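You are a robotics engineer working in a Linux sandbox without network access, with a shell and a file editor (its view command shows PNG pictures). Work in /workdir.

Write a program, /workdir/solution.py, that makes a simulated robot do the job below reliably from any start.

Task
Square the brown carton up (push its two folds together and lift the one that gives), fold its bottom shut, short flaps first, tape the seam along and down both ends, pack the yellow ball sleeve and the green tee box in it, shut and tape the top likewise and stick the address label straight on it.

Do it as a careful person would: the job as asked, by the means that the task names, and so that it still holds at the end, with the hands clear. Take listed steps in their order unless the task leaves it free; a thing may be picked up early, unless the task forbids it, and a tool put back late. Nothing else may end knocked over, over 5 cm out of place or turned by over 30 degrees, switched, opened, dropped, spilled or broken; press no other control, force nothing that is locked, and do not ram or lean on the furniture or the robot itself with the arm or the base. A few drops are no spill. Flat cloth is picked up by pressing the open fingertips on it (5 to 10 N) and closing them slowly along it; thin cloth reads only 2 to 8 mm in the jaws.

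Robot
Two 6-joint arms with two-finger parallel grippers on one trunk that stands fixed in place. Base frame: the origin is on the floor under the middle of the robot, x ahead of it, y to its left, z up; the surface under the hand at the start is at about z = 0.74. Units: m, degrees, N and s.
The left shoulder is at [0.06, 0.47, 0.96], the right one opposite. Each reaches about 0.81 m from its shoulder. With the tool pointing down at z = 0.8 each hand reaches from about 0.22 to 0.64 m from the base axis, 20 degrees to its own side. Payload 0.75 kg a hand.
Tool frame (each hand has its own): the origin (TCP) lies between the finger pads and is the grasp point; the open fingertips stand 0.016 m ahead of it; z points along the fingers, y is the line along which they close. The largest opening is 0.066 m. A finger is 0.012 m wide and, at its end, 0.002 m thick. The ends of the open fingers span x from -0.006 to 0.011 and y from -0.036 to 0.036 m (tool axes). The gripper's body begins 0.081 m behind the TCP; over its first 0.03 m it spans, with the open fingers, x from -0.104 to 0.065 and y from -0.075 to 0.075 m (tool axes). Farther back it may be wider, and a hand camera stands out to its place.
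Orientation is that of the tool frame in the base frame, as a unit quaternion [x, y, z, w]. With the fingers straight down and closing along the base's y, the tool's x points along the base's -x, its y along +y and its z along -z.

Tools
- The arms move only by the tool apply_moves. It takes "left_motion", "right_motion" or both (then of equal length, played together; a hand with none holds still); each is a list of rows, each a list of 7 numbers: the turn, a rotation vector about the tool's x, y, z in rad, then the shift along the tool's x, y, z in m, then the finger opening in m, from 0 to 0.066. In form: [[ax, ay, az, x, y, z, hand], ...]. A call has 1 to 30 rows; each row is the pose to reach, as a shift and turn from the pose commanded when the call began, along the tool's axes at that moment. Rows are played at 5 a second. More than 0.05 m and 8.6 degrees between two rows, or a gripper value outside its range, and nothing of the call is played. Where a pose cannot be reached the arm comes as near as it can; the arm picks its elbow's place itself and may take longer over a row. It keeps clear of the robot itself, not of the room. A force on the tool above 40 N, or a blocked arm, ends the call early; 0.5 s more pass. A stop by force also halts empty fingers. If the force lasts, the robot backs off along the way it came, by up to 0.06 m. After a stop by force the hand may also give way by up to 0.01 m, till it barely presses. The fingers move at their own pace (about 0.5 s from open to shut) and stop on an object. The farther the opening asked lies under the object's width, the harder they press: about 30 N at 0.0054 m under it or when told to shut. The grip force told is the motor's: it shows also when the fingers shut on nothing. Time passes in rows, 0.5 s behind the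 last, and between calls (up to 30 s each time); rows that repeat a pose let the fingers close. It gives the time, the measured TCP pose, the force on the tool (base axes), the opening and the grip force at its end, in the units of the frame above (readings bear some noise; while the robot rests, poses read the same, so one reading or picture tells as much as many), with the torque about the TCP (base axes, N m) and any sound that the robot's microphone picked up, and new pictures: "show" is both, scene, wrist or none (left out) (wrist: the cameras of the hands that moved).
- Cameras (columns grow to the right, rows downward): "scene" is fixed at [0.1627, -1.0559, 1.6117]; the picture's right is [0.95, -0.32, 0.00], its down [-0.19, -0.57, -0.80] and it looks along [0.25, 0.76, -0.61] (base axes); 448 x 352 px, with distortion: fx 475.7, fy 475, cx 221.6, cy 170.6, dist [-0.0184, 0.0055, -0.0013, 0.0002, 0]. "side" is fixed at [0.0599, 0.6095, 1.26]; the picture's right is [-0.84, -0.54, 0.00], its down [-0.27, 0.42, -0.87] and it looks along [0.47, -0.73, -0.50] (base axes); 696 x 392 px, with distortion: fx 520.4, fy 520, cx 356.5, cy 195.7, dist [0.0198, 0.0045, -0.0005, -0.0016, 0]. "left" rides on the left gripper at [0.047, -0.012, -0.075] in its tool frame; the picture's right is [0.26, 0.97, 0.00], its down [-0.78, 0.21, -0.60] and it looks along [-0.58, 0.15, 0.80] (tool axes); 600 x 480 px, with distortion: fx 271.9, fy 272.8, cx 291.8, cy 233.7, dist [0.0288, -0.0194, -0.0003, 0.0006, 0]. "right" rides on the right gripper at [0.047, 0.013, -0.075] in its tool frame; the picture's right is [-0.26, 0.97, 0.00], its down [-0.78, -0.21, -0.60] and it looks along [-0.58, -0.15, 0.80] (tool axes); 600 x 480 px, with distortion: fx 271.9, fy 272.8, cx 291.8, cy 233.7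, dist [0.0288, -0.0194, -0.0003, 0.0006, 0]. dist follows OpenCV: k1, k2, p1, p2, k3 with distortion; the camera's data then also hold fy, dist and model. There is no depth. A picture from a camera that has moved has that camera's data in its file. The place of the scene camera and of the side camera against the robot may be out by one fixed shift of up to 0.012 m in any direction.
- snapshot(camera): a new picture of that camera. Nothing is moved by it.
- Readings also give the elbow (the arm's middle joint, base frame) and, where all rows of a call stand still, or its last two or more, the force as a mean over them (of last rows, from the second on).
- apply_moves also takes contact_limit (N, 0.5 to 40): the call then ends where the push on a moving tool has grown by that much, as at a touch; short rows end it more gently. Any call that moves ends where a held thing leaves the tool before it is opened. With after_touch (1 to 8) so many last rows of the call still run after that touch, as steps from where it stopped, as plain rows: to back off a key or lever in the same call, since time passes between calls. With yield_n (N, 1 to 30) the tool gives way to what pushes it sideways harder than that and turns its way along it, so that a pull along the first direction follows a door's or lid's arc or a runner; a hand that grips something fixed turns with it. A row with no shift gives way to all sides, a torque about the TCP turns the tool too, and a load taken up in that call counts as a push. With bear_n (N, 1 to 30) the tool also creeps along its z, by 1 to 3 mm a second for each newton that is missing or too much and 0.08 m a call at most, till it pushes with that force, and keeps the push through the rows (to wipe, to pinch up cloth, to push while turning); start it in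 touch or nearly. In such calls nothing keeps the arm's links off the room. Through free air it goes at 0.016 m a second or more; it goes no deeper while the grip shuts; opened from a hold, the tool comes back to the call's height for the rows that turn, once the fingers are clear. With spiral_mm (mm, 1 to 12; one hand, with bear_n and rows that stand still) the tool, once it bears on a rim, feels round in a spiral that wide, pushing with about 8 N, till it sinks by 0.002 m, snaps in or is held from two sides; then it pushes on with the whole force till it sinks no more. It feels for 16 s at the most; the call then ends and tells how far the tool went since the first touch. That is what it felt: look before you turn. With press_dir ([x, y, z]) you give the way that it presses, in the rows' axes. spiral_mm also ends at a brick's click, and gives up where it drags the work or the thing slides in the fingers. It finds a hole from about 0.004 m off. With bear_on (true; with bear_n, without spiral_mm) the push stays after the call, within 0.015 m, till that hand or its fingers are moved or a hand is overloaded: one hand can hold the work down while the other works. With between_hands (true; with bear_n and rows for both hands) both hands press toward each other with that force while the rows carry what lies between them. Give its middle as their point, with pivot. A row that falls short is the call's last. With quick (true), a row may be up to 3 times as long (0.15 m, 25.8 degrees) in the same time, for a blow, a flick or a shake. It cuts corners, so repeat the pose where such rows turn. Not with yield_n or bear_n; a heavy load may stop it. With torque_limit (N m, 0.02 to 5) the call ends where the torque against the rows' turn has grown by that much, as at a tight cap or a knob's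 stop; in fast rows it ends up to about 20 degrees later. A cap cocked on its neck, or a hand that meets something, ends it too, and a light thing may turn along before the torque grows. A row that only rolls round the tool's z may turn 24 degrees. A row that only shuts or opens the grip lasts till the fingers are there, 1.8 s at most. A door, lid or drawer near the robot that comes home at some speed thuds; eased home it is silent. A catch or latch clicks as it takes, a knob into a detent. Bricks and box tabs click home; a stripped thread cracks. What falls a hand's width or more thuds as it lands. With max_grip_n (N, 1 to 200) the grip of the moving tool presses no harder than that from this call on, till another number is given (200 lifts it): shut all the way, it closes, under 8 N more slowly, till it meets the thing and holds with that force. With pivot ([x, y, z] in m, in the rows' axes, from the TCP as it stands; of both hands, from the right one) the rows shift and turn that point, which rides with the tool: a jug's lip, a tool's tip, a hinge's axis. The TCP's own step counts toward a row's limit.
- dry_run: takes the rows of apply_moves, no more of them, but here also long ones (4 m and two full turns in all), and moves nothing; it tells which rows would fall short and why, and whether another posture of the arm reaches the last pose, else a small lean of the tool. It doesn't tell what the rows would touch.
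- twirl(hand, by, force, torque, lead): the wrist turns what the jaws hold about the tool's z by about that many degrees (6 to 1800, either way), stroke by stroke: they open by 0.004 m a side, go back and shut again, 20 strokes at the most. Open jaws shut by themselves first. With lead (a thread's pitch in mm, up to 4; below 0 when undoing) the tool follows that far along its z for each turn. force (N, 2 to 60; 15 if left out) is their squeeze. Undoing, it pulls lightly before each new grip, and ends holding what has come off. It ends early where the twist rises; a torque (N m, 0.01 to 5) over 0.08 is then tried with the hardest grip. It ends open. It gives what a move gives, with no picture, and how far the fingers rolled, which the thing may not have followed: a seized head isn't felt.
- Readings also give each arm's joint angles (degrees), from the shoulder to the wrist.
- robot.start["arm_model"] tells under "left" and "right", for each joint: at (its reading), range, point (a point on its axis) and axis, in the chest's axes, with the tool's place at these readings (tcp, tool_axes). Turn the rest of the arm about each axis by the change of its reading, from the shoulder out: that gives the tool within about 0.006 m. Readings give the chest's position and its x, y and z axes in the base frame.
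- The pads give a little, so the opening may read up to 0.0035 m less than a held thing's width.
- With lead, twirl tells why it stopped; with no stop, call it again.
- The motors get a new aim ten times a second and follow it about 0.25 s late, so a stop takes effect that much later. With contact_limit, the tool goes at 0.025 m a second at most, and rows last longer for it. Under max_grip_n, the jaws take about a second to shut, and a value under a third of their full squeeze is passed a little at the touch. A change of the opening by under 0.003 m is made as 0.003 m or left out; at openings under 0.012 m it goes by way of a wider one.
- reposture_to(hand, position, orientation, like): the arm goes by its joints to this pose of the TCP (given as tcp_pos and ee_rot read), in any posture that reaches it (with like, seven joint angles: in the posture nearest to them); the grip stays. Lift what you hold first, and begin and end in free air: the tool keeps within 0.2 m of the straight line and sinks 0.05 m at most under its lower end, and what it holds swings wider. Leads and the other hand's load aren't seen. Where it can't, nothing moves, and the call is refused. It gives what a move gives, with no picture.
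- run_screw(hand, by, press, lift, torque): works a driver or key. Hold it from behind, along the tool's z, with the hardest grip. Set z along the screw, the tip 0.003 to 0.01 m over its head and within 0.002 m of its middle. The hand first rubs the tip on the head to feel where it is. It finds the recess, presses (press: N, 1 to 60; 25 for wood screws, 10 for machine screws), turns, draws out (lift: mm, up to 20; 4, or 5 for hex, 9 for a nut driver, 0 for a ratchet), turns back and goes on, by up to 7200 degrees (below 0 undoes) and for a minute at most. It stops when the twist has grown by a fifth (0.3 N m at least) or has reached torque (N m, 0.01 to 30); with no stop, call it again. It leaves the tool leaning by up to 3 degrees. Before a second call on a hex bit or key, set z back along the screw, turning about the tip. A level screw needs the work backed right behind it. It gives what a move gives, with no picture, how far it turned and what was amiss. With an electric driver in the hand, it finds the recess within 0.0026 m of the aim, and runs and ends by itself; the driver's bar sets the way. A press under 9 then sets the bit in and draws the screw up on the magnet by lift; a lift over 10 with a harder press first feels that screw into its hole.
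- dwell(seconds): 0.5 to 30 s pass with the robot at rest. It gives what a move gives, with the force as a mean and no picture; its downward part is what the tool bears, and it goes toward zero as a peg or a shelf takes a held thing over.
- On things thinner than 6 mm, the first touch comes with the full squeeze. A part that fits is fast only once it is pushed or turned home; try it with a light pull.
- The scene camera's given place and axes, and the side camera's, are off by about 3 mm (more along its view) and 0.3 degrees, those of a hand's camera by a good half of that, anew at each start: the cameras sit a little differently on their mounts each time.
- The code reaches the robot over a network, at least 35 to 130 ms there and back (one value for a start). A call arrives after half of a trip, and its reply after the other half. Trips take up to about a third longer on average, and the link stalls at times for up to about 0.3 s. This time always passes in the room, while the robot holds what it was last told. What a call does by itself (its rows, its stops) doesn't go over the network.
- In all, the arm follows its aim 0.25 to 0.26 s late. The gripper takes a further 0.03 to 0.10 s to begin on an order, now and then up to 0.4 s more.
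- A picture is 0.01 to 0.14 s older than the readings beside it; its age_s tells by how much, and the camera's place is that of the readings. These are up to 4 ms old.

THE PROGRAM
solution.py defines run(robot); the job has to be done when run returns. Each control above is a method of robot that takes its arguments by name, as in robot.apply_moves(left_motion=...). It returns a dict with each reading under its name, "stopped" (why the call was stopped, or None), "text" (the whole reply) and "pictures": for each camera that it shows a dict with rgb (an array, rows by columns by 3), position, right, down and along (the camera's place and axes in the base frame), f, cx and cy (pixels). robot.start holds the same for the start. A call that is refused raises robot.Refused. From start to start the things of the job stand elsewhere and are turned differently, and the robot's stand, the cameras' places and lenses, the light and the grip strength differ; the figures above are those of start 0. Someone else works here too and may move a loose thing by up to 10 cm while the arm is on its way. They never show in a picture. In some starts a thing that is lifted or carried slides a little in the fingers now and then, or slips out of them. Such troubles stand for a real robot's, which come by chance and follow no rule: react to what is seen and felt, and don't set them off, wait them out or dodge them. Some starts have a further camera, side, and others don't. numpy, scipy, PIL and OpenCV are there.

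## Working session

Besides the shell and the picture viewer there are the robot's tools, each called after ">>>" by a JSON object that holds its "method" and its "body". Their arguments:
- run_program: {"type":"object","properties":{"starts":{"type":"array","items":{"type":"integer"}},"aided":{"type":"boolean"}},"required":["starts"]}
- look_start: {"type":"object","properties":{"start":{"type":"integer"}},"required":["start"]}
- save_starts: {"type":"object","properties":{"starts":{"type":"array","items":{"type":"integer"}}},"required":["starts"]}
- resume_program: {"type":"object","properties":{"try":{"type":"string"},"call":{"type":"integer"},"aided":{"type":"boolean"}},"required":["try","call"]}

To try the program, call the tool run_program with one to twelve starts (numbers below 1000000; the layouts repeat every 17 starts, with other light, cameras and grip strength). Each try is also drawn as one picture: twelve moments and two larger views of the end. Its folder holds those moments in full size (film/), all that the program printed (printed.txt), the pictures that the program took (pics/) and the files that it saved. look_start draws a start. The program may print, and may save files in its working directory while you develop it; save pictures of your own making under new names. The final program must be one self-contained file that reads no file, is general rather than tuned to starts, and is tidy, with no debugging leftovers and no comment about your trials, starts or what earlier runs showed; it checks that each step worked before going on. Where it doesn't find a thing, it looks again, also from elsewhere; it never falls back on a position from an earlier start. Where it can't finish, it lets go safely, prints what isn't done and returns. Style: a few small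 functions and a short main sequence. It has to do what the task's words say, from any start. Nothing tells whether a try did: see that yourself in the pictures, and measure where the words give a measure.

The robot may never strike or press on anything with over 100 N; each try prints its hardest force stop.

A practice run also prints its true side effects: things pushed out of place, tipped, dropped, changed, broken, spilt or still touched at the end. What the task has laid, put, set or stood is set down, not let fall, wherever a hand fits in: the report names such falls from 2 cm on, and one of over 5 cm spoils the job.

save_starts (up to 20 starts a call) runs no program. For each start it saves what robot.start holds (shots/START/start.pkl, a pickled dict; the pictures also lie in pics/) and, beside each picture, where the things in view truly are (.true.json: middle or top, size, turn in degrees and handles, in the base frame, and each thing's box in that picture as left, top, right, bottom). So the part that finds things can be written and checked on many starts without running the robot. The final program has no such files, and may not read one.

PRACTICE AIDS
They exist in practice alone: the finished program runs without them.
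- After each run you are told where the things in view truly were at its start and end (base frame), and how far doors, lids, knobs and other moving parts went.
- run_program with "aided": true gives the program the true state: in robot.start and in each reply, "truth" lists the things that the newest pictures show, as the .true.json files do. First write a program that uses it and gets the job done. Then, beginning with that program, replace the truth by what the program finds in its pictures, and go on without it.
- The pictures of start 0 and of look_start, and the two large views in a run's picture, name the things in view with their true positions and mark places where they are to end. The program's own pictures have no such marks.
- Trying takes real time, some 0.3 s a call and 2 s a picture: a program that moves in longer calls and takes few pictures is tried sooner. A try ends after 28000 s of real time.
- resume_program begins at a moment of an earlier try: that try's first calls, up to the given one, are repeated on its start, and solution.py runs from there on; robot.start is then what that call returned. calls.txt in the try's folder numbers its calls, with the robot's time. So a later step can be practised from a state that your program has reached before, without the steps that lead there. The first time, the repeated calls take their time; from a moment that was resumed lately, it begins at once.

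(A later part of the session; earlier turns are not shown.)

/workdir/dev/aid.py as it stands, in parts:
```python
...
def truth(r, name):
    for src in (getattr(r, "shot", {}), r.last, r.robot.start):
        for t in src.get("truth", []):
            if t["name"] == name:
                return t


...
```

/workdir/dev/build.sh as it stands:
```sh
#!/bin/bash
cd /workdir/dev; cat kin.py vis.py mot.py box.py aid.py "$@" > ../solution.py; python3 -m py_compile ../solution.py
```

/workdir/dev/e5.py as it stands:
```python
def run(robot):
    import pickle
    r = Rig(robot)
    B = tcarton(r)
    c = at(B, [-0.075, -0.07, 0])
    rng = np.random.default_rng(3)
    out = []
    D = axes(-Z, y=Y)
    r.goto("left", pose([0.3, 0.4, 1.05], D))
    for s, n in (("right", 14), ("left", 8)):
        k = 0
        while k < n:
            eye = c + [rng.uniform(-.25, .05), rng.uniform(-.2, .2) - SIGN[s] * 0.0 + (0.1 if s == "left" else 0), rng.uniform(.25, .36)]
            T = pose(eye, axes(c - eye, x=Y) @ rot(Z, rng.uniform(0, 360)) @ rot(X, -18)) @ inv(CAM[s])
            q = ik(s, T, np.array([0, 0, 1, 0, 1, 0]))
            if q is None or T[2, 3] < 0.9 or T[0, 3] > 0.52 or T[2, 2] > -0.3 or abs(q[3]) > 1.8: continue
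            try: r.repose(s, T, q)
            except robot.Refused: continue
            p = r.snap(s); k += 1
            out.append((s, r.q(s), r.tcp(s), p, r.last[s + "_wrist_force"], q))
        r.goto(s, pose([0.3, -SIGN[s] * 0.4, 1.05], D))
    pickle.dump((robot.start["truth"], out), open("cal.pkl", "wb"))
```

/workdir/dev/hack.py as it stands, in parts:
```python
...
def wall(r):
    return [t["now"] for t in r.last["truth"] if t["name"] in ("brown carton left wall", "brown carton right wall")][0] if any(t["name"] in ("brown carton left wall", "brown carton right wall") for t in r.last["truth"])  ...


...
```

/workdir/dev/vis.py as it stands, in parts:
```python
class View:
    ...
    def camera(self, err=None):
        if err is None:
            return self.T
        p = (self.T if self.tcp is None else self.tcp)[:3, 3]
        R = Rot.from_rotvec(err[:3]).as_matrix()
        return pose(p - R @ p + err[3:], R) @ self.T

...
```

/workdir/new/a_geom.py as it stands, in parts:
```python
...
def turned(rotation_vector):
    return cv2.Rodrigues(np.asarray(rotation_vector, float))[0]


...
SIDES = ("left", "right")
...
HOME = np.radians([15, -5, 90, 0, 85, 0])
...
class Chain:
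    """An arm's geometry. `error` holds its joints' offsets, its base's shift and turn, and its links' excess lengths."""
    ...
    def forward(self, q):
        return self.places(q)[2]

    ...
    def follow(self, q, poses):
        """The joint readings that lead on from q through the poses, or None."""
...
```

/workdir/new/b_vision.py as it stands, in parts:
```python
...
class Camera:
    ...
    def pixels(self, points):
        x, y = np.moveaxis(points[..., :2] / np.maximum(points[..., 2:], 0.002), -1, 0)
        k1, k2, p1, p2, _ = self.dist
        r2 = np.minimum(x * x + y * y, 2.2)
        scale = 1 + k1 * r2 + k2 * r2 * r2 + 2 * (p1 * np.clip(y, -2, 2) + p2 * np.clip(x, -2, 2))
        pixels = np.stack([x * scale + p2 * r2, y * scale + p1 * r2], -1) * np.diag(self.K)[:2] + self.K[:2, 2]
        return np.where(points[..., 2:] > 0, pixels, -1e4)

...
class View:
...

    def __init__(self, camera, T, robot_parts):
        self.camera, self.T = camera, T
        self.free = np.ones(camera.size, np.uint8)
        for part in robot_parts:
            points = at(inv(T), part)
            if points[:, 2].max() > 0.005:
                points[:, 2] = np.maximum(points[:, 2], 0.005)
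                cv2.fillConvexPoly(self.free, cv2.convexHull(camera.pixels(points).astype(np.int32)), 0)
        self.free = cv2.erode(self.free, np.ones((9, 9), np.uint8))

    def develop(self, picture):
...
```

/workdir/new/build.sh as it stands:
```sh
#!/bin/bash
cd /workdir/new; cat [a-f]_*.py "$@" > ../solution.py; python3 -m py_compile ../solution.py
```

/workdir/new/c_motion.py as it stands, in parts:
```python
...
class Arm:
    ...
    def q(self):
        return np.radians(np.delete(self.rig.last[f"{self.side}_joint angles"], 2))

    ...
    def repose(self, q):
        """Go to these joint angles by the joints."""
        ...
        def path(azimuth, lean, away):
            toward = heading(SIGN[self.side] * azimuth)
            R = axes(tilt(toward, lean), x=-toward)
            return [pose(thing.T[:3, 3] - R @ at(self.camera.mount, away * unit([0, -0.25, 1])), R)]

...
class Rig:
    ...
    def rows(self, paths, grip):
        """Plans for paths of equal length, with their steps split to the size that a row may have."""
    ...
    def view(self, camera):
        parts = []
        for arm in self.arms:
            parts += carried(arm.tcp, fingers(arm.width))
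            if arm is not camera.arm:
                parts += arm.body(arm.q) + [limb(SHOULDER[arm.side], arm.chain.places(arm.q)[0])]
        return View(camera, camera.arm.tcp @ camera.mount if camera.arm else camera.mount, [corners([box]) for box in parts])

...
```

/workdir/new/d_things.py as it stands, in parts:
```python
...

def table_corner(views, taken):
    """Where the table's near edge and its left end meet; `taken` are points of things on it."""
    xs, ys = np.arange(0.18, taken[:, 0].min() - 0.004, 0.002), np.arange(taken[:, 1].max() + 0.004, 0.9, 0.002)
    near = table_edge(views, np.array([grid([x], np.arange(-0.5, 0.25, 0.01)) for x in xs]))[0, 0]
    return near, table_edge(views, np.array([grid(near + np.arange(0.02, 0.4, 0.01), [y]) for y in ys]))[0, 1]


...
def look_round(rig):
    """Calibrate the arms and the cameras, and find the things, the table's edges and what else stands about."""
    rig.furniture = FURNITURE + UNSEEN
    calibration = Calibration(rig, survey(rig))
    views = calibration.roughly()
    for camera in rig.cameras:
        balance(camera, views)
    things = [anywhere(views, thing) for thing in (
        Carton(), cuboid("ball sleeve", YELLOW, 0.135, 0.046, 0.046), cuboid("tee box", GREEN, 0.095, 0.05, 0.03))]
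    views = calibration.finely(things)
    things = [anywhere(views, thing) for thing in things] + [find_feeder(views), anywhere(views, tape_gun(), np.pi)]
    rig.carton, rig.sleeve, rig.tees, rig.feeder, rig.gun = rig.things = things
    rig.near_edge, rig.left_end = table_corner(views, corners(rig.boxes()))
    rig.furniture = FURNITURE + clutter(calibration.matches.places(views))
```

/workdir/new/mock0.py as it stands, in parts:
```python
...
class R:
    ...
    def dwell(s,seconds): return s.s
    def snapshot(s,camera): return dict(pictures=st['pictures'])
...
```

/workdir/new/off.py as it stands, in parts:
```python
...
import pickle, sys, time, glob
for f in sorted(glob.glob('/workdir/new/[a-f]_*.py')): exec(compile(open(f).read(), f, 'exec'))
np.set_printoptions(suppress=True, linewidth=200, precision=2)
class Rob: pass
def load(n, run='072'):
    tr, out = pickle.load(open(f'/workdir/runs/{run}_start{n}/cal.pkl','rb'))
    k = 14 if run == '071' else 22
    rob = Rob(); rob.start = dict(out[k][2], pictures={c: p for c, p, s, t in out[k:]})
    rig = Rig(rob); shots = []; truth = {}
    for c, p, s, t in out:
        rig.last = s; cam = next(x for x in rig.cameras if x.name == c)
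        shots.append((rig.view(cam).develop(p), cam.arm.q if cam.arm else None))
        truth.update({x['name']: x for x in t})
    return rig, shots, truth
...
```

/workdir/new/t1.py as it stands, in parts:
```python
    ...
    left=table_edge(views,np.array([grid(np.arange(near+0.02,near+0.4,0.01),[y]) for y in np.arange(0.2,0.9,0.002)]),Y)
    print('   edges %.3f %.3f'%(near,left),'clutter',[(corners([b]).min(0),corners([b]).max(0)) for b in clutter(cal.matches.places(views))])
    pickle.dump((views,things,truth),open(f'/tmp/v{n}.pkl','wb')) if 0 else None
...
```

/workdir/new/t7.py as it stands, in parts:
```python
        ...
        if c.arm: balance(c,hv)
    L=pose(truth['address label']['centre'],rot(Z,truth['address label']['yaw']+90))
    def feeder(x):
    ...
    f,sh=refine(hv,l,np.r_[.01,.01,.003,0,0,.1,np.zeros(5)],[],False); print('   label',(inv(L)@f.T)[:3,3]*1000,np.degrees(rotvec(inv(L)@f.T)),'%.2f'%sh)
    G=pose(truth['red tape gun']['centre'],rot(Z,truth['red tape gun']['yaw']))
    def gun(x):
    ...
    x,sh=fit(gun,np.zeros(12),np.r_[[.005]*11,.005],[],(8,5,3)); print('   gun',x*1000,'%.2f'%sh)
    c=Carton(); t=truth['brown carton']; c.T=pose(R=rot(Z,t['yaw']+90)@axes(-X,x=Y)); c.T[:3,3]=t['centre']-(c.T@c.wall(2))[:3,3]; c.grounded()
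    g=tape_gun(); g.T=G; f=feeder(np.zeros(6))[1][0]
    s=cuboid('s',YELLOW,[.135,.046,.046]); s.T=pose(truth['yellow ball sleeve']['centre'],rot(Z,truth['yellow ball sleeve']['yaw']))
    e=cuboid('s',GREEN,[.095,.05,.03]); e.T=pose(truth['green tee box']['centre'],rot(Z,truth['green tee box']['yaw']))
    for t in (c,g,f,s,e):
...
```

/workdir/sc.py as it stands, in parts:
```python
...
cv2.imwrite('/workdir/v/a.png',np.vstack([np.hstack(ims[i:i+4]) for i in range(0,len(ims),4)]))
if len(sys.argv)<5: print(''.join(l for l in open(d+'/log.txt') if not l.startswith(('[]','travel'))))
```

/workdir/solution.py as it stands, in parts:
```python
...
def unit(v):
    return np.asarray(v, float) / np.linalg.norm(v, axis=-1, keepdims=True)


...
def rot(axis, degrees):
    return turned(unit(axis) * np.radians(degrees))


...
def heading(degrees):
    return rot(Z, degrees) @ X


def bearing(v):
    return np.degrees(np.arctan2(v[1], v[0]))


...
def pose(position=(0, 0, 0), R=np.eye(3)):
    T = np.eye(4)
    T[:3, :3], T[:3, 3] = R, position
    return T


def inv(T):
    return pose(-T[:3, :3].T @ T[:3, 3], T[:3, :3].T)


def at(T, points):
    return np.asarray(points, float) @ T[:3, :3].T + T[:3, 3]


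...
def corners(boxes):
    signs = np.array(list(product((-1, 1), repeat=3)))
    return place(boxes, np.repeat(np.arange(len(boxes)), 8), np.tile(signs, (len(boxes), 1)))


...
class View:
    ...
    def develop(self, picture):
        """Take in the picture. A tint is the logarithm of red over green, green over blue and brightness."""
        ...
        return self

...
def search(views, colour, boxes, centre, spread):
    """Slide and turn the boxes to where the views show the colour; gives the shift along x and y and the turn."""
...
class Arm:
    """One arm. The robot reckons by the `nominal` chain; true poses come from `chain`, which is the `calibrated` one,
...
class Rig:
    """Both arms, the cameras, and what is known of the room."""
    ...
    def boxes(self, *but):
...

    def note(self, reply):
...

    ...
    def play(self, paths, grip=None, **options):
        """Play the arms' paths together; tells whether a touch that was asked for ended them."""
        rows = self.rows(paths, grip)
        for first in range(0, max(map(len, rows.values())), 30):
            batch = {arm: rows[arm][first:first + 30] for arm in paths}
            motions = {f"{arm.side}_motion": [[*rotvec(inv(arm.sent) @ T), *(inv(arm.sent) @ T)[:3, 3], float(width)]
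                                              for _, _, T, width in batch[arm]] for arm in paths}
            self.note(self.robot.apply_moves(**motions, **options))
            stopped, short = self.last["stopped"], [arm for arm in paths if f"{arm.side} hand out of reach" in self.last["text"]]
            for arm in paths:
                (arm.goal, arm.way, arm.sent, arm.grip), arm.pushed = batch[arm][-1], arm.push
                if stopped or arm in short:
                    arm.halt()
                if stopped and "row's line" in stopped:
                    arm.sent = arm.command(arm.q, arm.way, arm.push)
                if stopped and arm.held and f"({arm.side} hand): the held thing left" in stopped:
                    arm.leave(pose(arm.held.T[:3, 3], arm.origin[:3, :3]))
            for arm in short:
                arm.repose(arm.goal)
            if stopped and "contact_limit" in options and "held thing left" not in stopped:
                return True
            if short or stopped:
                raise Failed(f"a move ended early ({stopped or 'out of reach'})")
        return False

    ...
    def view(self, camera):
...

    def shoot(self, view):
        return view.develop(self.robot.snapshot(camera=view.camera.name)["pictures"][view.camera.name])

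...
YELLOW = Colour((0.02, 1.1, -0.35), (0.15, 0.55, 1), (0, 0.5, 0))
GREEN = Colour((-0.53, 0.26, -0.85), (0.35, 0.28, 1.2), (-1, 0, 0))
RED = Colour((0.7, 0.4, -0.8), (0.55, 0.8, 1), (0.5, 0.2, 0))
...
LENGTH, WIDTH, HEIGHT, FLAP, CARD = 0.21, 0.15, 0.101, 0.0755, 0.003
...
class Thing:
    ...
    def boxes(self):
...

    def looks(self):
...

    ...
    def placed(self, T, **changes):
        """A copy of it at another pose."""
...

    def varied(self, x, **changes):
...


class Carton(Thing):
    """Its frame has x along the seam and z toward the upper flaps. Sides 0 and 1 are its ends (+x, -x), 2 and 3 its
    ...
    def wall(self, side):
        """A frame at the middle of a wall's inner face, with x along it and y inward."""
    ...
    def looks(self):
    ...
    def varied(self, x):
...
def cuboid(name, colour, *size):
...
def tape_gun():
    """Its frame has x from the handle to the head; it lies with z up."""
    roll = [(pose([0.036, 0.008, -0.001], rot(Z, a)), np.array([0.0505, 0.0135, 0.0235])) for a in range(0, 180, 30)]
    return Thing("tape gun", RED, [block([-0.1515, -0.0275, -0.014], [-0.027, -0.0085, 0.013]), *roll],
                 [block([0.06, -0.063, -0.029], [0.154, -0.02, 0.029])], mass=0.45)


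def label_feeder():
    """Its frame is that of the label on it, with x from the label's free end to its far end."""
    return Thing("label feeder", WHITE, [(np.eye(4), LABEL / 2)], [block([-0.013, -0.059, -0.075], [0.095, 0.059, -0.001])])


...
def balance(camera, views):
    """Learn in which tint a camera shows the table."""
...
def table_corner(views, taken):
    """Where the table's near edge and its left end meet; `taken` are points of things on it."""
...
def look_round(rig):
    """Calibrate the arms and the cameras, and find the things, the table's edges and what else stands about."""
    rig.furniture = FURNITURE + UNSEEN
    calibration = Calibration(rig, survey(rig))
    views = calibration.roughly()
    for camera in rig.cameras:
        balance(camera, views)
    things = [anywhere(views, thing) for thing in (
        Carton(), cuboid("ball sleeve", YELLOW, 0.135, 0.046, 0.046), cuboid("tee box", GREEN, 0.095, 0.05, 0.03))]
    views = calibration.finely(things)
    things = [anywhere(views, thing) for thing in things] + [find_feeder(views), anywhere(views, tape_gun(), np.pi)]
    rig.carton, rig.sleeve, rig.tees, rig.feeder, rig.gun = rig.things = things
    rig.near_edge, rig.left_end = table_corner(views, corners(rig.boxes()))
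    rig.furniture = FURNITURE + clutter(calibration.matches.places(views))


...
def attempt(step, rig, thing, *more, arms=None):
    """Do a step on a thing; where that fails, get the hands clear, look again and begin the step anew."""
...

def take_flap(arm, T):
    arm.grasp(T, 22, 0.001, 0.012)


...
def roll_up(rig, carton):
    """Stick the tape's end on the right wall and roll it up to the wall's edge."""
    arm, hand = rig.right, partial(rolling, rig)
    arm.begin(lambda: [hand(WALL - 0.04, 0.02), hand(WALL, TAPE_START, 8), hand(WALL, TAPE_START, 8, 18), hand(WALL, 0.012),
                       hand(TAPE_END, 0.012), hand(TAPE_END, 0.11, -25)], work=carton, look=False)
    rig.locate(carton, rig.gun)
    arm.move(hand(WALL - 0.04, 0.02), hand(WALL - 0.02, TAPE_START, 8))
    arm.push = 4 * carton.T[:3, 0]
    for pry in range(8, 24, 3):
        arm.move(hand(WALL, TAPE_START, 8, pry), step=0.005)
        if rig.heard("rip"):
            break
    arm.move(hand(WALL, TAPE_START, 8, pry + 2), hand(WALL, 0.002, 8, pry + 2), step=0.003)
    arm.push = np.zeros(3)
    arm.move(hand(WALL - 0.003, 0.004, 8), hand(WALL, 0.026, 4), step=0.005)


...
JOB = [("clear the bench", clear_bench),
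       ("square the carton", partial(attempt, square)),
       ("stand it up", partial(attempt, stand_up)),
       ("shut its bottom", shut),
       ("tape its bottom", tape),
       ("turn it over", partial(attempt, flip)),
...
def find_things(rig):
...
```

```bash
cd /workdir/new && cat > h.py <<'EOF'


# ================================================================ development harness
import base64, builtins, io, pickle, sys, time, traceback, zlib
np.set_printoptions(suppress=True, linewidth=220)
H = type("H", (), dict(calls=0, point=0, skip=None, truth={}, rig=None, locs=[], shares=[], snaps=[], t0=time.process_time()))
LOG = open("log.txt", "w")
NAMES = {"carton": "brown carton", "ball sleeve": "yellow ball sleeve", "tee box": "green tee box", "tape gun": "red tape gun",
         "label feeder": "address label", "label": "address label"}


def print(*a):
    builtins.print(*a, file=LOG, flush=True)


def mm(v):
    return "[" + " ".join("%.0f" % (1000 * x) for x in np.ravel(v)) + "]"


def where(skip=()):
    f, out = sys._getframe(2), []
    while f and len(out) < 2:
        n = f.f_code.co_name
        if n not in skip and n[0] not in "<_" and n not in ("attempt", "run", "begin", "watch", "locate", "seek", "choose"): out.append(n)
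        f = f.f_back
    return "/".join(out[::-1])


class Proxy:
    def __init__(self, robot):
        self.robot, self.start, self.Refused = robot, robot.start, robot.Refused

    def __getattr__(self, name):
        def _call(**k):
            reply = getattr(self.robot, name)(**k)
            H.calls += 1
            if name == "snapshot": H.snaps.append(H.calls)
            for t in reply.get("truth") or []: H.truth[t["name"]] = dict(t, call=H.calls)
            if name != "snapshot":
                for line in reply["text"].splitlines():
                    if line.startswith("heard") and "rip" not in line or "out of reach" in line: print("  #%d" % H.calls, where(), line[:150])
                if reply.get("stopped"): print("  #%d STOP" % H.calls, where(("play", "move", "both", "shift", "jaws", "repose")), reply["stopped"][:110])
            return reply
        return _call


def live(rig):
    out = {"rig": rig, "left": rig.left, "right": rig.right}
    out.update({"cam_" + c.name: c for c in rig.cameras})
    out.update({n: getattr(rig, n) for n in ("carton", "sleeve", "tees", "feeder", "gun") if hasattr(rig, n)})
    return out


def dump(rig, extra=None):
    objs = live(rig); ids = {id(o): k for k, o in objs.items()}
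    ids.update({id(v): "G" + k for k, v in globals().items() if isinstance(v, Colour) or isinstance(v, type) and v.__module__ == Rig.__module__})
    f = io.BytesIO(); p = pickle.Pickler(f); p.persistent_id = lambda o: ids.get(id(o))
    state = {k: {a: ({x: y for x, y in b.items() if x not in ("pictures", "truth")} if a == "last" else b) for a, b in vars(o).items() if a != "robot"} for k, o in objs.items()}
    p.dump((state, extra))
    return zlib.compress(pickle.dumps(({k: type(o).__name__ for k, o in objs.items()}, f.getvalue())))


def restore(blob, objs=None):
    kinds, data = pickle.loads(zlib.decompress(blob))
    objs = objs or {k: object.__new__(globals()[c]) for k, c in kinds.items()}
    u = pickle.Unpickler(io.BytesIO(data)); u.persistent_load = lambda k: globals()[k[1:]] if k[0] == "G" else objs[k]
    state, extra = u.load()
    for k, v in state.items(): vars(objs[k]).update(v)
    return objs, extra


def checkpoint(name):
    """True if the step is to be skipped."""
    H.point += 1
    if H.skip is not None:
        if H.point < H.skip: return True
        H.skip = None; restore(RESUME, H.objs); H.rig.note(H.rig.robot.dwell(seconds=0.5)); patch(H.rig)
    elif not MOCK:
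        H.rig.note(H.rig.robot.dwell(seconds=0.5))
    if not MOCK: open("state%02d.bin" % H.point, "wb").write(dump(H.rig, (H.point, H.calls, H.job, H.job_point)))
    print("== %d %s #%d t=%.0f cpu=%.0f" % (H.point, name, H.calls, H.rig.last["time"], time.process_time() - H.t0))
    if H.point == STOP: raise KeyboardInterrupt


def flaps():
    g = lambda n: H.truth.get("brown carton " + n)
    a = lambda n: "%3.0f" % g(n)["now"] if g(n) and g(n)["call"] > H.calls - 5 else "  -"
    return "w%s%s b%s t%s" % (a("right wall"), a("left wall"), *["".join(" " + a(f"{s} {w} flap") for s in ("left", "right", "front", "back")) for w in ("bottom", "top")])


def against(thing):
    t = H.truth.get(NAMES[thing.name])
    if not t or t["call"] < H.calls - 5: return ""
    if thing.name == "carton":
        off = min([at(thing.T @ thing.wall(s), [0, -CARD / 2, 0]) - t["centre"] for s in (2, 3)], key=np.linalg.norm)
        return "err %s %.0f %s" % (mm(off), (bearing(thing.T[:3, 0]) - t["yaw"] + 90) % 180 - 90, flaps())
    if thing.name == "tape gun" and not thing.floor:
        d = inv(thing.T)[:3, :3] @ unit(np.array(t["centre"]) - t["handles"][0])
        return "err %s dir %.0f %.0f grip %s %s" % (mm(thing.T[:3, 3] - t["centre"]), bearing(d) - 10.4, np.degrees(d[2]), mm(inv(H.rig.right.in_hand)[:3, 3]), inv(H.rig.right.in_hand)[:3, 2].round(2))
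    return "err %s %.0f tilt %s" % (mm(thing.T[:3, 3] - t["centre"]), (bearing(thing.T[:3, 0]) - t["yaw"] - 90 * ("label" in thing.name) + 90) % 180 - 90, t["tilt"])


def traced():
    _attempt, _locate, _refine, _choose, _begin, _press, _shows, _grasp = attempt, Rig.locate, refine, Arm.choose, Arm.begin, Arm.press, Rig.shows, Arm.grasp

    def _a(step, rig, thing, *more, **k):
        if not checkpoint(step.__name__ + " " + thing.name): return _attempt(step, rig, thing, *more, **k)

    def _r(views, things, others, slack):
        out = _refine(views, things, others, slack); H.shares.append(round(out[2], 2)); H.used = "".join(v.camera.name[:2] + " " for v in views)
        return out

    def _l(rig, *things, **k):
        H.shares, H.snaps, H.used, before, blob = [], [], "", [a.chain.base[:3, 3] for a in rig.arms], dump(rig, (things, k))
        try:
            d = _locate(rig, *things, **k)
        except Failed:
            print("  #%d LOST %s %s" % (H.calls, where(), things[0].name), H.shares, H.used, against(things[0])); raise
        finally:
            H.locs.append((H.calls, H.snaps, blob, dict(H.truth), {a: b for a, b in rig.last.items() if a not in ("pictures", "truth")})); pickle.dump(H.locs, open("locs.pkl", "wb"))
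        c = things[0]
        print("  #%d see %s %s" % (H.calls, where(), c.name), *H.shares, H.used + "d=%.0f" % (d * 1000), *[mm(a.chain.base[:3, 3] - b) for a, b in zip(rig.arms, before)],
              "%s %.0f" % (mm(c.T[:2, 3]), bearing(c.T[:3, 0])), "sk %.0f %s" % (c.skew, c.upper.round().astype(int)) if c.name == "carton" else "", *[against(t) for t in things])
        return d

    def _c(arm, *a, **k):
        H.chosen = _choose(arm, *a, **k)
        return H.chosen

    def _b(arm, *a, **k):
        if H.skip is not None: return
        try: return _begin(arm, *a, **k)
        finally:
            c = H.chosen
            if sys._getframe(1).f_code.co_name != "watch" and (VERBOSE or c[0] > 1): print("  %s %s cost %.2f" % (arm.side[0], where(), c[0]), c[1] if c[1] is None else np.round(c[1], 3).tolist(), c[2] is not None and np.degrees(c[2]).round().astype(int))

    def _p(arm, force, T):
        off = _press(arm, force, T)
        if not MOCK: print("  #%d press %s %s" % (H.calls, arm.side[0], where()), mm(off), np.round(H.rig.last[arm.side + "_wrist_force"]))
        return off

    def _s(rig, colour, points):
        v = _shows(rig, colour, points); print("  #%d shows %s %.2f" % (H.calls, where(), v)); return v

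    def _g(arm, *a):
        try: _grasp(arm, *a)
        finally:
            if not MOCK: print("  #%d grasp %s %s w=%.1f f=%.0f" % (H.calls, arm.side[0], where(("take_flap",)), arm.width * 1000, H.rig.last[arm.side + "_grip_force"]))

    _play = Rig.play
    Rig.play = lambda rig, *a, **k: None if H.skip is not None else _play(rig, *a, **k)
    globals().update(attempt=_a, refine=_r)
    Arm.choose, Arm.begin, Arm.press, Arm.grasp = _c, _b, _p, _g
    if not MOCK: Rig.locate, Rig.shows = _l, _s


def patch(rig):
    pass


RESUME, STOP, MOCK, VERBOSE = None, None, False, True


def run(robot):
    traced(); first = 0
    if RESUME:
        H.objs, (H.skip, H.calls, first, H.point) = restore(RESUME)
        rig = H.rig = H.objs["rig"]; rig.robot = Proxy(robot)
    else:
        rig = H.rig = Rig(Proxy(robot))
    try:
        if not RESUME:
            find_things(rig)
            for t in H.truth.values(): t["call"] = H.calls
            print("edges %.3f %.3f" % (rig.near_edge, rig.left_end), "clutter", [mm(corners([b])[[0, -1]]) for b in rig.furniture[2:]], H.shares)
            for t in rig.things: print("  ", t.name, mm(t.T[:3, 3]), "%.0f" % bearing(t.T[:3, 0]), against(t)[:22])
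        for H.job in range(first, len(JOB)):
            H.job_point, (what, step) = H.point, JOB[H.job]
            if not isinstance(step, partial): checkpoint(what); step(rig, rig.carton)
            else: attempt(*step.args, rig, rig.carton)
            if H.job == 0: print("places", mm(rig.bench[:2, 3]), mm(rig.packing_place[:2, 3]), mm(rig.squaring_place[:2, 3]), "%.0f" % bearing(rig.squaring_place[:3, 0]), *["%s %.0f" % (mm(t.T[:2, 3]), bearing(t.T[:3, 0])) for t in (rig.sleeve, rig.tees)])
        print("DONE #%d t=%.0f cpu=%.0f" % (H.calls, rig.last["time"], time.process_time() - H.t0))
    except KeyboardInterrupt:
        pass
    except Exception:
        print("FAILED #%d" % H.calls, "".join(traceback.format_exc().splitlines(True)[-7:]))
    if not MOCK:
        for c in rig.cameras: rig.robot.snapshot(camera=c.name)
        print("end", flaps())
EOF
cat > mk.py <<'EOF'
"""mk.py [run_dir point] [stop=N] [extra.py ...]: builds solution.py with the harness, resuming at a checkpoint."""
import sys, subprocess, base64, re, glob
a = sys.argv[1:]; extra = [x for x in a if x.endswith('.py')]; stop = [x for x in a if x.startswith('stop=')]; a = [x for x in a if x not in extra + stop]
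tail = ''
if a:
    d = glob.glob(f'/workdir/runs/{a[0]}*')[0]
    tail += 'RESUME = base64.b64decode(%r)\n' % base64.b64encode(open(f'{d}/state{int(a[1]):02d}.bin', 'rb').read()).decode()
    print(d.replace('/workdir/', ''), [l for l in open(d + '/log.txt') if l.startswith(f'== {a[1]} ')])
if stop: tail += f'STOP = {stop[0][5:]}\n'
open('/tmp/tail.py', 'w').write(tail)
subprocess.run(['/workdir/new/build.sh', 'h.py', *extra, '/tmp/tail.py'])
EOF
cat > lay.py <<'EOF'
"""Layouts for the mock, from the saved starts."""
exec(open('off.py').read()); import json
out = {}
for s in range(17):
    st = pickle.load(open(f'../shots/{s}/start.pkl', 'rb')); tr = {}
    for f in glob.glob(f'../shots/{s}/pics/*.true.json'): tr.update({t['name']: t for t in json.load(open(f))['things']})
    rob = Rob(); rob.start = st; rig = Rig(rob)
    views = [rig.view(c).develop(st['pictures'][c.name]) for c in rig.cameras]
    for c in rig.cameras:
        try: balance(c, views)
        except Exception: pass
    fixed = [v for v in views if not v.camera.arm]
    P = lambda n, a=0: pose(tr[n]['centre'], rot(Z, tr[n]['yaw'] + a))
    c = Carton()
    if 'brown carton' in tr: c = c.placed(pose(np.array(tr['brown carton']['centre']) + 0.075 * heading(tr['brown carton']['yaw']), rot(Z, tr['brown carton']['yaw'] + 90) @ c.T[:3, :3]))
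    else: c = c.placed(pose([0.49, -0.25, 0], c.T[:3, :3]))
    g = tape_gun().placed(pose([0.5, -0.6, 0], rot(Z, 5)))
    x = search(fixed, RED, g.looks(), g.T[:3, 3], np.array([0.15, 0.15, 0.3])); g = g.varied(np.r_[x[:2], 0, 0, 0, x[2]])
    if 'red tape gun' in tr: g.T = P('red tape gun')
    th = [c, cuboid('s', YELLOW, .135, .046, .046).placed(P('yellow ball sleeve')), cuboid('t', GREEN, .095, .05, .03).placed(P('green tee box')), label_feeder().placed(P('address label', 90)), g]
    e = table_corner(fixed, corners([b for t in th for b in t.boxes()]))
    out[s] = [t.T for t in th], e
    print(s, 'gun', g.T[:2, 3], round(bearing(g.T[:3, 0])), 'edges', np.round(e, 3), 'min x', corners([b for t in th for b in t.boxes()])[:, 0].min().round(3))
pickle.dump(out, open('layouts.pkl', 'wb'))
EOF
python3 lay.py
```

```text
0 gun [ 0.54 -0.48] 9 edges [0.3  0.26] min x 0.312
1 gun [ 0.43 -0.58] 14 edges [0.18 0.4 ] min x 0.236
2 gun [ 0.5  -0.54] 5 edges [0.27 0.5 ] min x 0.274
3 gun [ 0.59 -0.54] 13 edges [0.3  0.38] min x 0.354
4 gun [ 0.58 -0.54] 5 edges [0.19 0.2 ] min x 0.216
5 gun [ 0.52 -0.58] -10 edges [0.22 0.22] min x 0.239
6 gun [ 0.48 -0.67] 32 edges [0.24 0.11] min x 0.25
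7 gun [ 0.49 -0.45] 31 edges [0.18 0.24] min x 0.237
8 gun [ 0.49 -0.57] -8 edges [0.24 0.39] min x 0.247
9 gun [ 0.48 -0.5 ] 18 edges [0.25 0.41] min x 0.268
10 gun [ 0.61 -0.56] -5 edges [0.29 0.23] min x 0.299
11 gun [ 0.51 -0.46] -9 edges [0.25 0.22] min x 0.258
12 gun [ 0.54 -0.58] 11 edges [0.31 0.14] min x 0.32
13 gun [ 0.53 -0.6 ] -8 edges [0.3  0.15] min x 0.354
14 gun [ 0.54 -0.48] 28 edges [0.29 0.31] min x 0.296
15 gun [ 0.56 -0.63] 0 edges [0.35 0.34] min x 0.368
16 gun [ 0.48 -0.68] -16 edges [0.22 0.48] min x 0.222
numpy/_core/fromnumeric.py:3860: RuntimeWarning: Mean of empty slice.
  return _methods._mean(a, axis=axis, dtype=dtype,
numpy/_core/_methods.py:144: RuntimeWarning: invalid value encountered in divide
  ret = ret.dtype.type(ret / rcount)
numpy/_core/_methods.py:136: RuntimeWarning: invalid value encountered in divide
  ret = um.true_divide(
```

```bash
cd /workdir/new && python3 - <<'EOF'
def sub(f, a, b):
    s = open(f).read(); assert s.count(a) == 1, (f, a); open(f, 'w').write(s.replace(a, b))
sub('b_vision.py', '''    def __init__(self, camera, T, robot_parts):
        self.camera, self.T = camera, T
        self.free = np.ones(camera.size, np.uint8)
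        for part in robot_parts:
            points = at(inv(T), part)
            if points[:, 2].max() > 0.005:
                points[:, 2] = np.maximum(points[:, 2], 0.005)
                cv2.fillConvexPoly(self.free, cv2.convexHull(camera.pixels(points).astype(np.int32)), 0)
        self.free = cv2.erode(self.free, np.ones((9, 9), np.uint8))
''', '''    def __init__(self, camera, T):
        self.camera, self.T, self.free = camera, T, np.ones(camera.size, np.uint8)

    def without(self, boxes):
        for box in boxes:
            points = at(inv(self.T), corners([box]))
            if points[:, 2].max() > 0.005:
                points[:, 2] = np.maximum(points[:, 2], 0.005)
                cv2.fillConvexPoly(self.free, cv2.convexHull(self.camera.pixels(points).astype(np.int32)), 0)
        self.free = cv2.erode(self.free, np.ones((9, 9), np.uint8))
        return self
''')
sub('c_motion.py', "camera.mount if camera.arm else camera.mount, [corners([box]) for box in parts])", "camera.mount if camera.arm else camera.mount).without(parts)")
sub('d_things.py', '''def table_corner(views, taken):
    """Where the table's near edge and its left end meet; `taken` are points of things on it."""
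    xs, ys = np.arange(0.18, taken[:, 0].min() - 0.004, 0.002), np.arange(taken[:, 1].max() + 0.004, 0.9, 0.002)
''', '''def table_corner(views, things):
    """Where the table's near edge and its left end meet."""
    views = [view.without([box for thing in things for box in thing.boxes()]) for view in views]
    x, y, _ = np.array([thing.T[:3, 3] for thing in things]).T
    xs, ys = np.arange(0.2, x.min(), 0.002), np.arange(y.max() + 0.04, 0.9, 0.002)
''')
sub('d_things.py', "table_corner(views, corners(rig.boxes()))", "table_corner(views, things)")
EOF
cat > t1.py <<'EOF'
"""Replays the survey pickles through look_round and stores the layouts."""
exec(open('off.py').read()); import os
L = pickle.load(open('layouts.pkl', 'rb')) if os.path.exists('layouts.pkl') else {}
for n in map(int, sys.argv[1:]):
    t0 = time.time(); rig, shots, truth = load(n); survey = lambda rig: shots
    look_round(rig)
    print(n, 't %.0f' % (time.time() - t0), 'edges %.3f %.3f' % (rig.near_edge, rig.left_end), [corners([b])[[0, -1]].tolist() for b in rig.furniture[2:]])
    for t, name in zip(rig.things, ('brown carton', 'yellow ball sleeve', 'green tee box', 'address label', 'red tape gun')):
        p = (t.T @ t.wall(2))[:3, 3] if t is rig.carton else t.T[:3, 3]
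        print('   ', name, ((p - truth[name]['centre']) * 1000).round(), round(bearing(t.T[:3, 0])), truth[name]['yaw'])
    L[n] = [t.T for t in rig.things], (rig.near_edge, rig.left_end), rig.furniture
pickle.dump(L, open('layouts.pkl', 'wb'))
EOF
mv layouts.pkl rough.pkl; python3 t1.py 13 5 16 9 4
```

```text
13 t 25 edges 0.306 0.348 [[[0.76, -0.48, 0.0], [0.9800000000000002, -0.07999999999999996, 1.04]]]
    brown carton [ 4. -2.  1.] 90 -90.0
    yellow ball sleeve [6. 0. 0.] 9 -171.0
    green tee box [ 5. -0.  0.] 74 73.0
    address label [ 4. -0.  0.] 0 -90.0
    red tape gun [ 4. -2.  0.] 10 10.0
5 t 24 edges 0.200 0.396 [[[0.6000000000000001, -0.36, 0.0], [0.8400000000000001, 0.03999999999999998, 1.04]]]
    brown carton [-3. -2.  1.] 90 -90.0
    yellow ball sleeve [-3.  1.  0.] -111 -111.0
    green tee box [-4. -1.  0.] -88 93.0
    address label [-3. -1.  0.] 3 -87.0
    red tape gun [-3. -2.  0.] -7 -7.0
16 t 25 edges 0.254 0.299 [[[0.6599999999999999, -0.66, 0.0], [0.8600000000000001, -0.19999999999999996, 1.04]]]
    brown carton [ 4. -1.  1.] 119 -61.0
    yellow ball sleeve [4. 0. 0.] -120 -120.0
    green tee box [ 5. -1.  0.] 80 81.0
    address label [ 3. -2.  0.] 8 -81.0
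    red tape gun [ 4. -1.  0.] -13 -13.0
9 t 27 edges 0.250 0.453 [[[0.6799999999999999, -0.48, 0.0], [1.12, -0.04000000000000001, 1.04]]]
    brown carton [ 110. -102.    1.] -44 -44.0
    yellow ball sleeve [0. 4. 0.] 43 43.0
    green tee box [0. 3. 0.] 28 -152.0
    address label [1. 3. 0.] -23 -113.0
    red tape gun [1. 6. 0.] 19 18.0
4 t 27 edges 0.256 0.449 [[[0.6599999999999999, -0.39999999999999997, 0.0], [0.8800000000000001, 0.020000000000000018, 1.04]]]
    brown carton [ 6. -0.  1.] 57 -123.0
    yellow ball sleeve [7. 1. 0.] 105 106.0
    green tee box [7. 1. 0.] 17 16.0
    address label [ 7. -0.  0.] 27 -63.0
    red tape gun [6. 1. 0.] 3 3.0
```

```bash
cd /workdir/new && cat > mock.py <<'EOF'
"""mock.py [-v] layouts...: kinematics-only run of the code base."""
import sys, os, pickle, glob, time, subprocess
V = '-v' in sys.argv; args = [a for a in sys.argv[1:] if a != '-v']
if len(args) > 1:
    from concurrent.futures import ThreadPoolExecutor
    for o in ThreadPoolExecutor(2).map(lambda a: subprocess.run([sys.executable, __file__, a] + ['-v'] * V, capture_output=True, text=True, env=dict(os.environ, OMP_NUM_THREADS='1', OPENBLAS_NUM_THREADS='1')), args): print(o.stdout + o.stderr[-800:], end='', flush=True)
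    sys.exit()
n = int(args[0]); os.makedirs(f'/tmp/mock{n}', exist_ok=True); os.chdir(f'/tmp/mock{n}')
for f in sorted(glob.glob('/workdir/new/[a-f]_*.py')) + ['/workdir/new/h.py']: exec(compile(open(f).read(), f, 'exec'))
MOCK, VERBOSE = True, V
st = pickle.load(open(f'/workdir/shots/{n}/start.pkl', 'rb'))
class R:
    class Refused(Exception): pass
    def __init__(s): s.start = st; s.s = dict(st, stopped=None, text=''); s.q = {h: np.radians(np.delete(st[h + '_joint angles'], 2)) for h in SIDES}
    def out(s, dt):
        s.s = dict(s.s, time=s.s['time'] + dt, **{h + '_joint angles': np.insert(np.degrees(q), 2, 0) for h, q in s.q.items()}); return s.s
    def apply_moves(s, **k):
        for h in SIDES:
            if h + '_motion' in k:
                c = Chain(h); T = c.forward(s.q[h]); rows = k[h + '_motion']
                s.q[h] = c.follow(s.q[h], [T @ pose(w[3:6], turned(w[:3])) for w in rows])[-1]; s.s[h + '_width'] = rows[-1][6] or getattr(s, 'w', 0)
        return s.out(0.5 + len(rows) / 5)
    def reposture_to(s, hand, position, orientation, like): s.q[hand] = np.radians(np.delete(like, 2)); return s.out(2)
    def dwell(s, seconds): return s.out(seconds)
robot = R()
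Chain.lag = lambda *a: 0
Rig.locate = lambda *a, **k: 0.0
Rig.shows = lambda *a: 1.0
_grasp0 = Arm.grasp
def _mg(arm, T, force, least, most):
    robot.w = max((least + most) / 2, 0); _grasp0(arm, T, force, least, most); robot.w = 0
Arm.grasp = _mg
def look_round(rig):
    Ts, (rig.near_edge, rig.left_end), rig.furniture = pickle.load(open('/workdir/new/layouts.pkl', 'rb'))[n]
    things = [Carton(), cuboid("ball sleeve", YELLOW, 0.135, 0.046, 0.046), cuboid("tee box", GREEN, 0.095, 0.05, 0.03), label_feeder(), tape_gun()]
    rig.carton, rig.sleeve, rig.tees, rig.feeder, rig.gun = rig.things = [t.placed(T) for t, T in zip(things, Ts)]
    for a in rig.arms: a.repose(HOME)
run(robot)
builtins.print(f'--- layout {n}\n' + ''.join(l for l in open('log.txt') if V or not l.startswith(('==', '   ', 'edges'))or l.startswith('    ')), end='')
EOF
time python3 mock.py -v 13
```

```text
--- layout 13
edges 0.306 0.348 clutter ['[760 -480 0 980 -80 1040]'] []
   carton [484 -302 746] 90 
   ball sleeve [500 112 763] 9 
   tee box [460 -9 755] 74 
   label feeder [605 30 815] -0 
   tape gun [528 -628 769] 10 
== 1 clear the bench #2 t=4 cpu=0
== 2 park ball sleeve #2 t=4 cpu=14
  l park/pick cost 0.11 [0.0, 15.0, 0.0, 0.02] [ 44  43  67 -13  61  58]
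  l park/put_down cost 0.03 [] [ 31  15 114 -12  38  40]
== 3 park tee box #13 t=20 cpu=18
  l park/pick cost 1.25 [0.0, 30.0, 180.0, 0.02] [ 41  56  50  30  64 -76]
  l park/put_down cost 0.10 [] [  9  45  70  33  65 -95]
FAILED #26                ^^^^^^^^^^^^^^^^^^^^^^^^^^^^^^^^^^^^^^^^^^^^^^^^^^^^^^^^^^^^^^^^^^^^^^^^^^^^^^^^^^^^^^^^^^^^^
  File "/workdir/new/h.py", line 132, in _b
    try: return _begin(arm, *a, **k)
                ~~~~~~^^^^^^^^^^^^^^
  File "/workdir/new/c_motion.py", line 196, in begin
    raise Failed(f"the {self.side} hand has no room for its work")
Failed: the left hand has no room for its work

real	0m22.762s
user	0m22.876s
sys	0m0.056s
```

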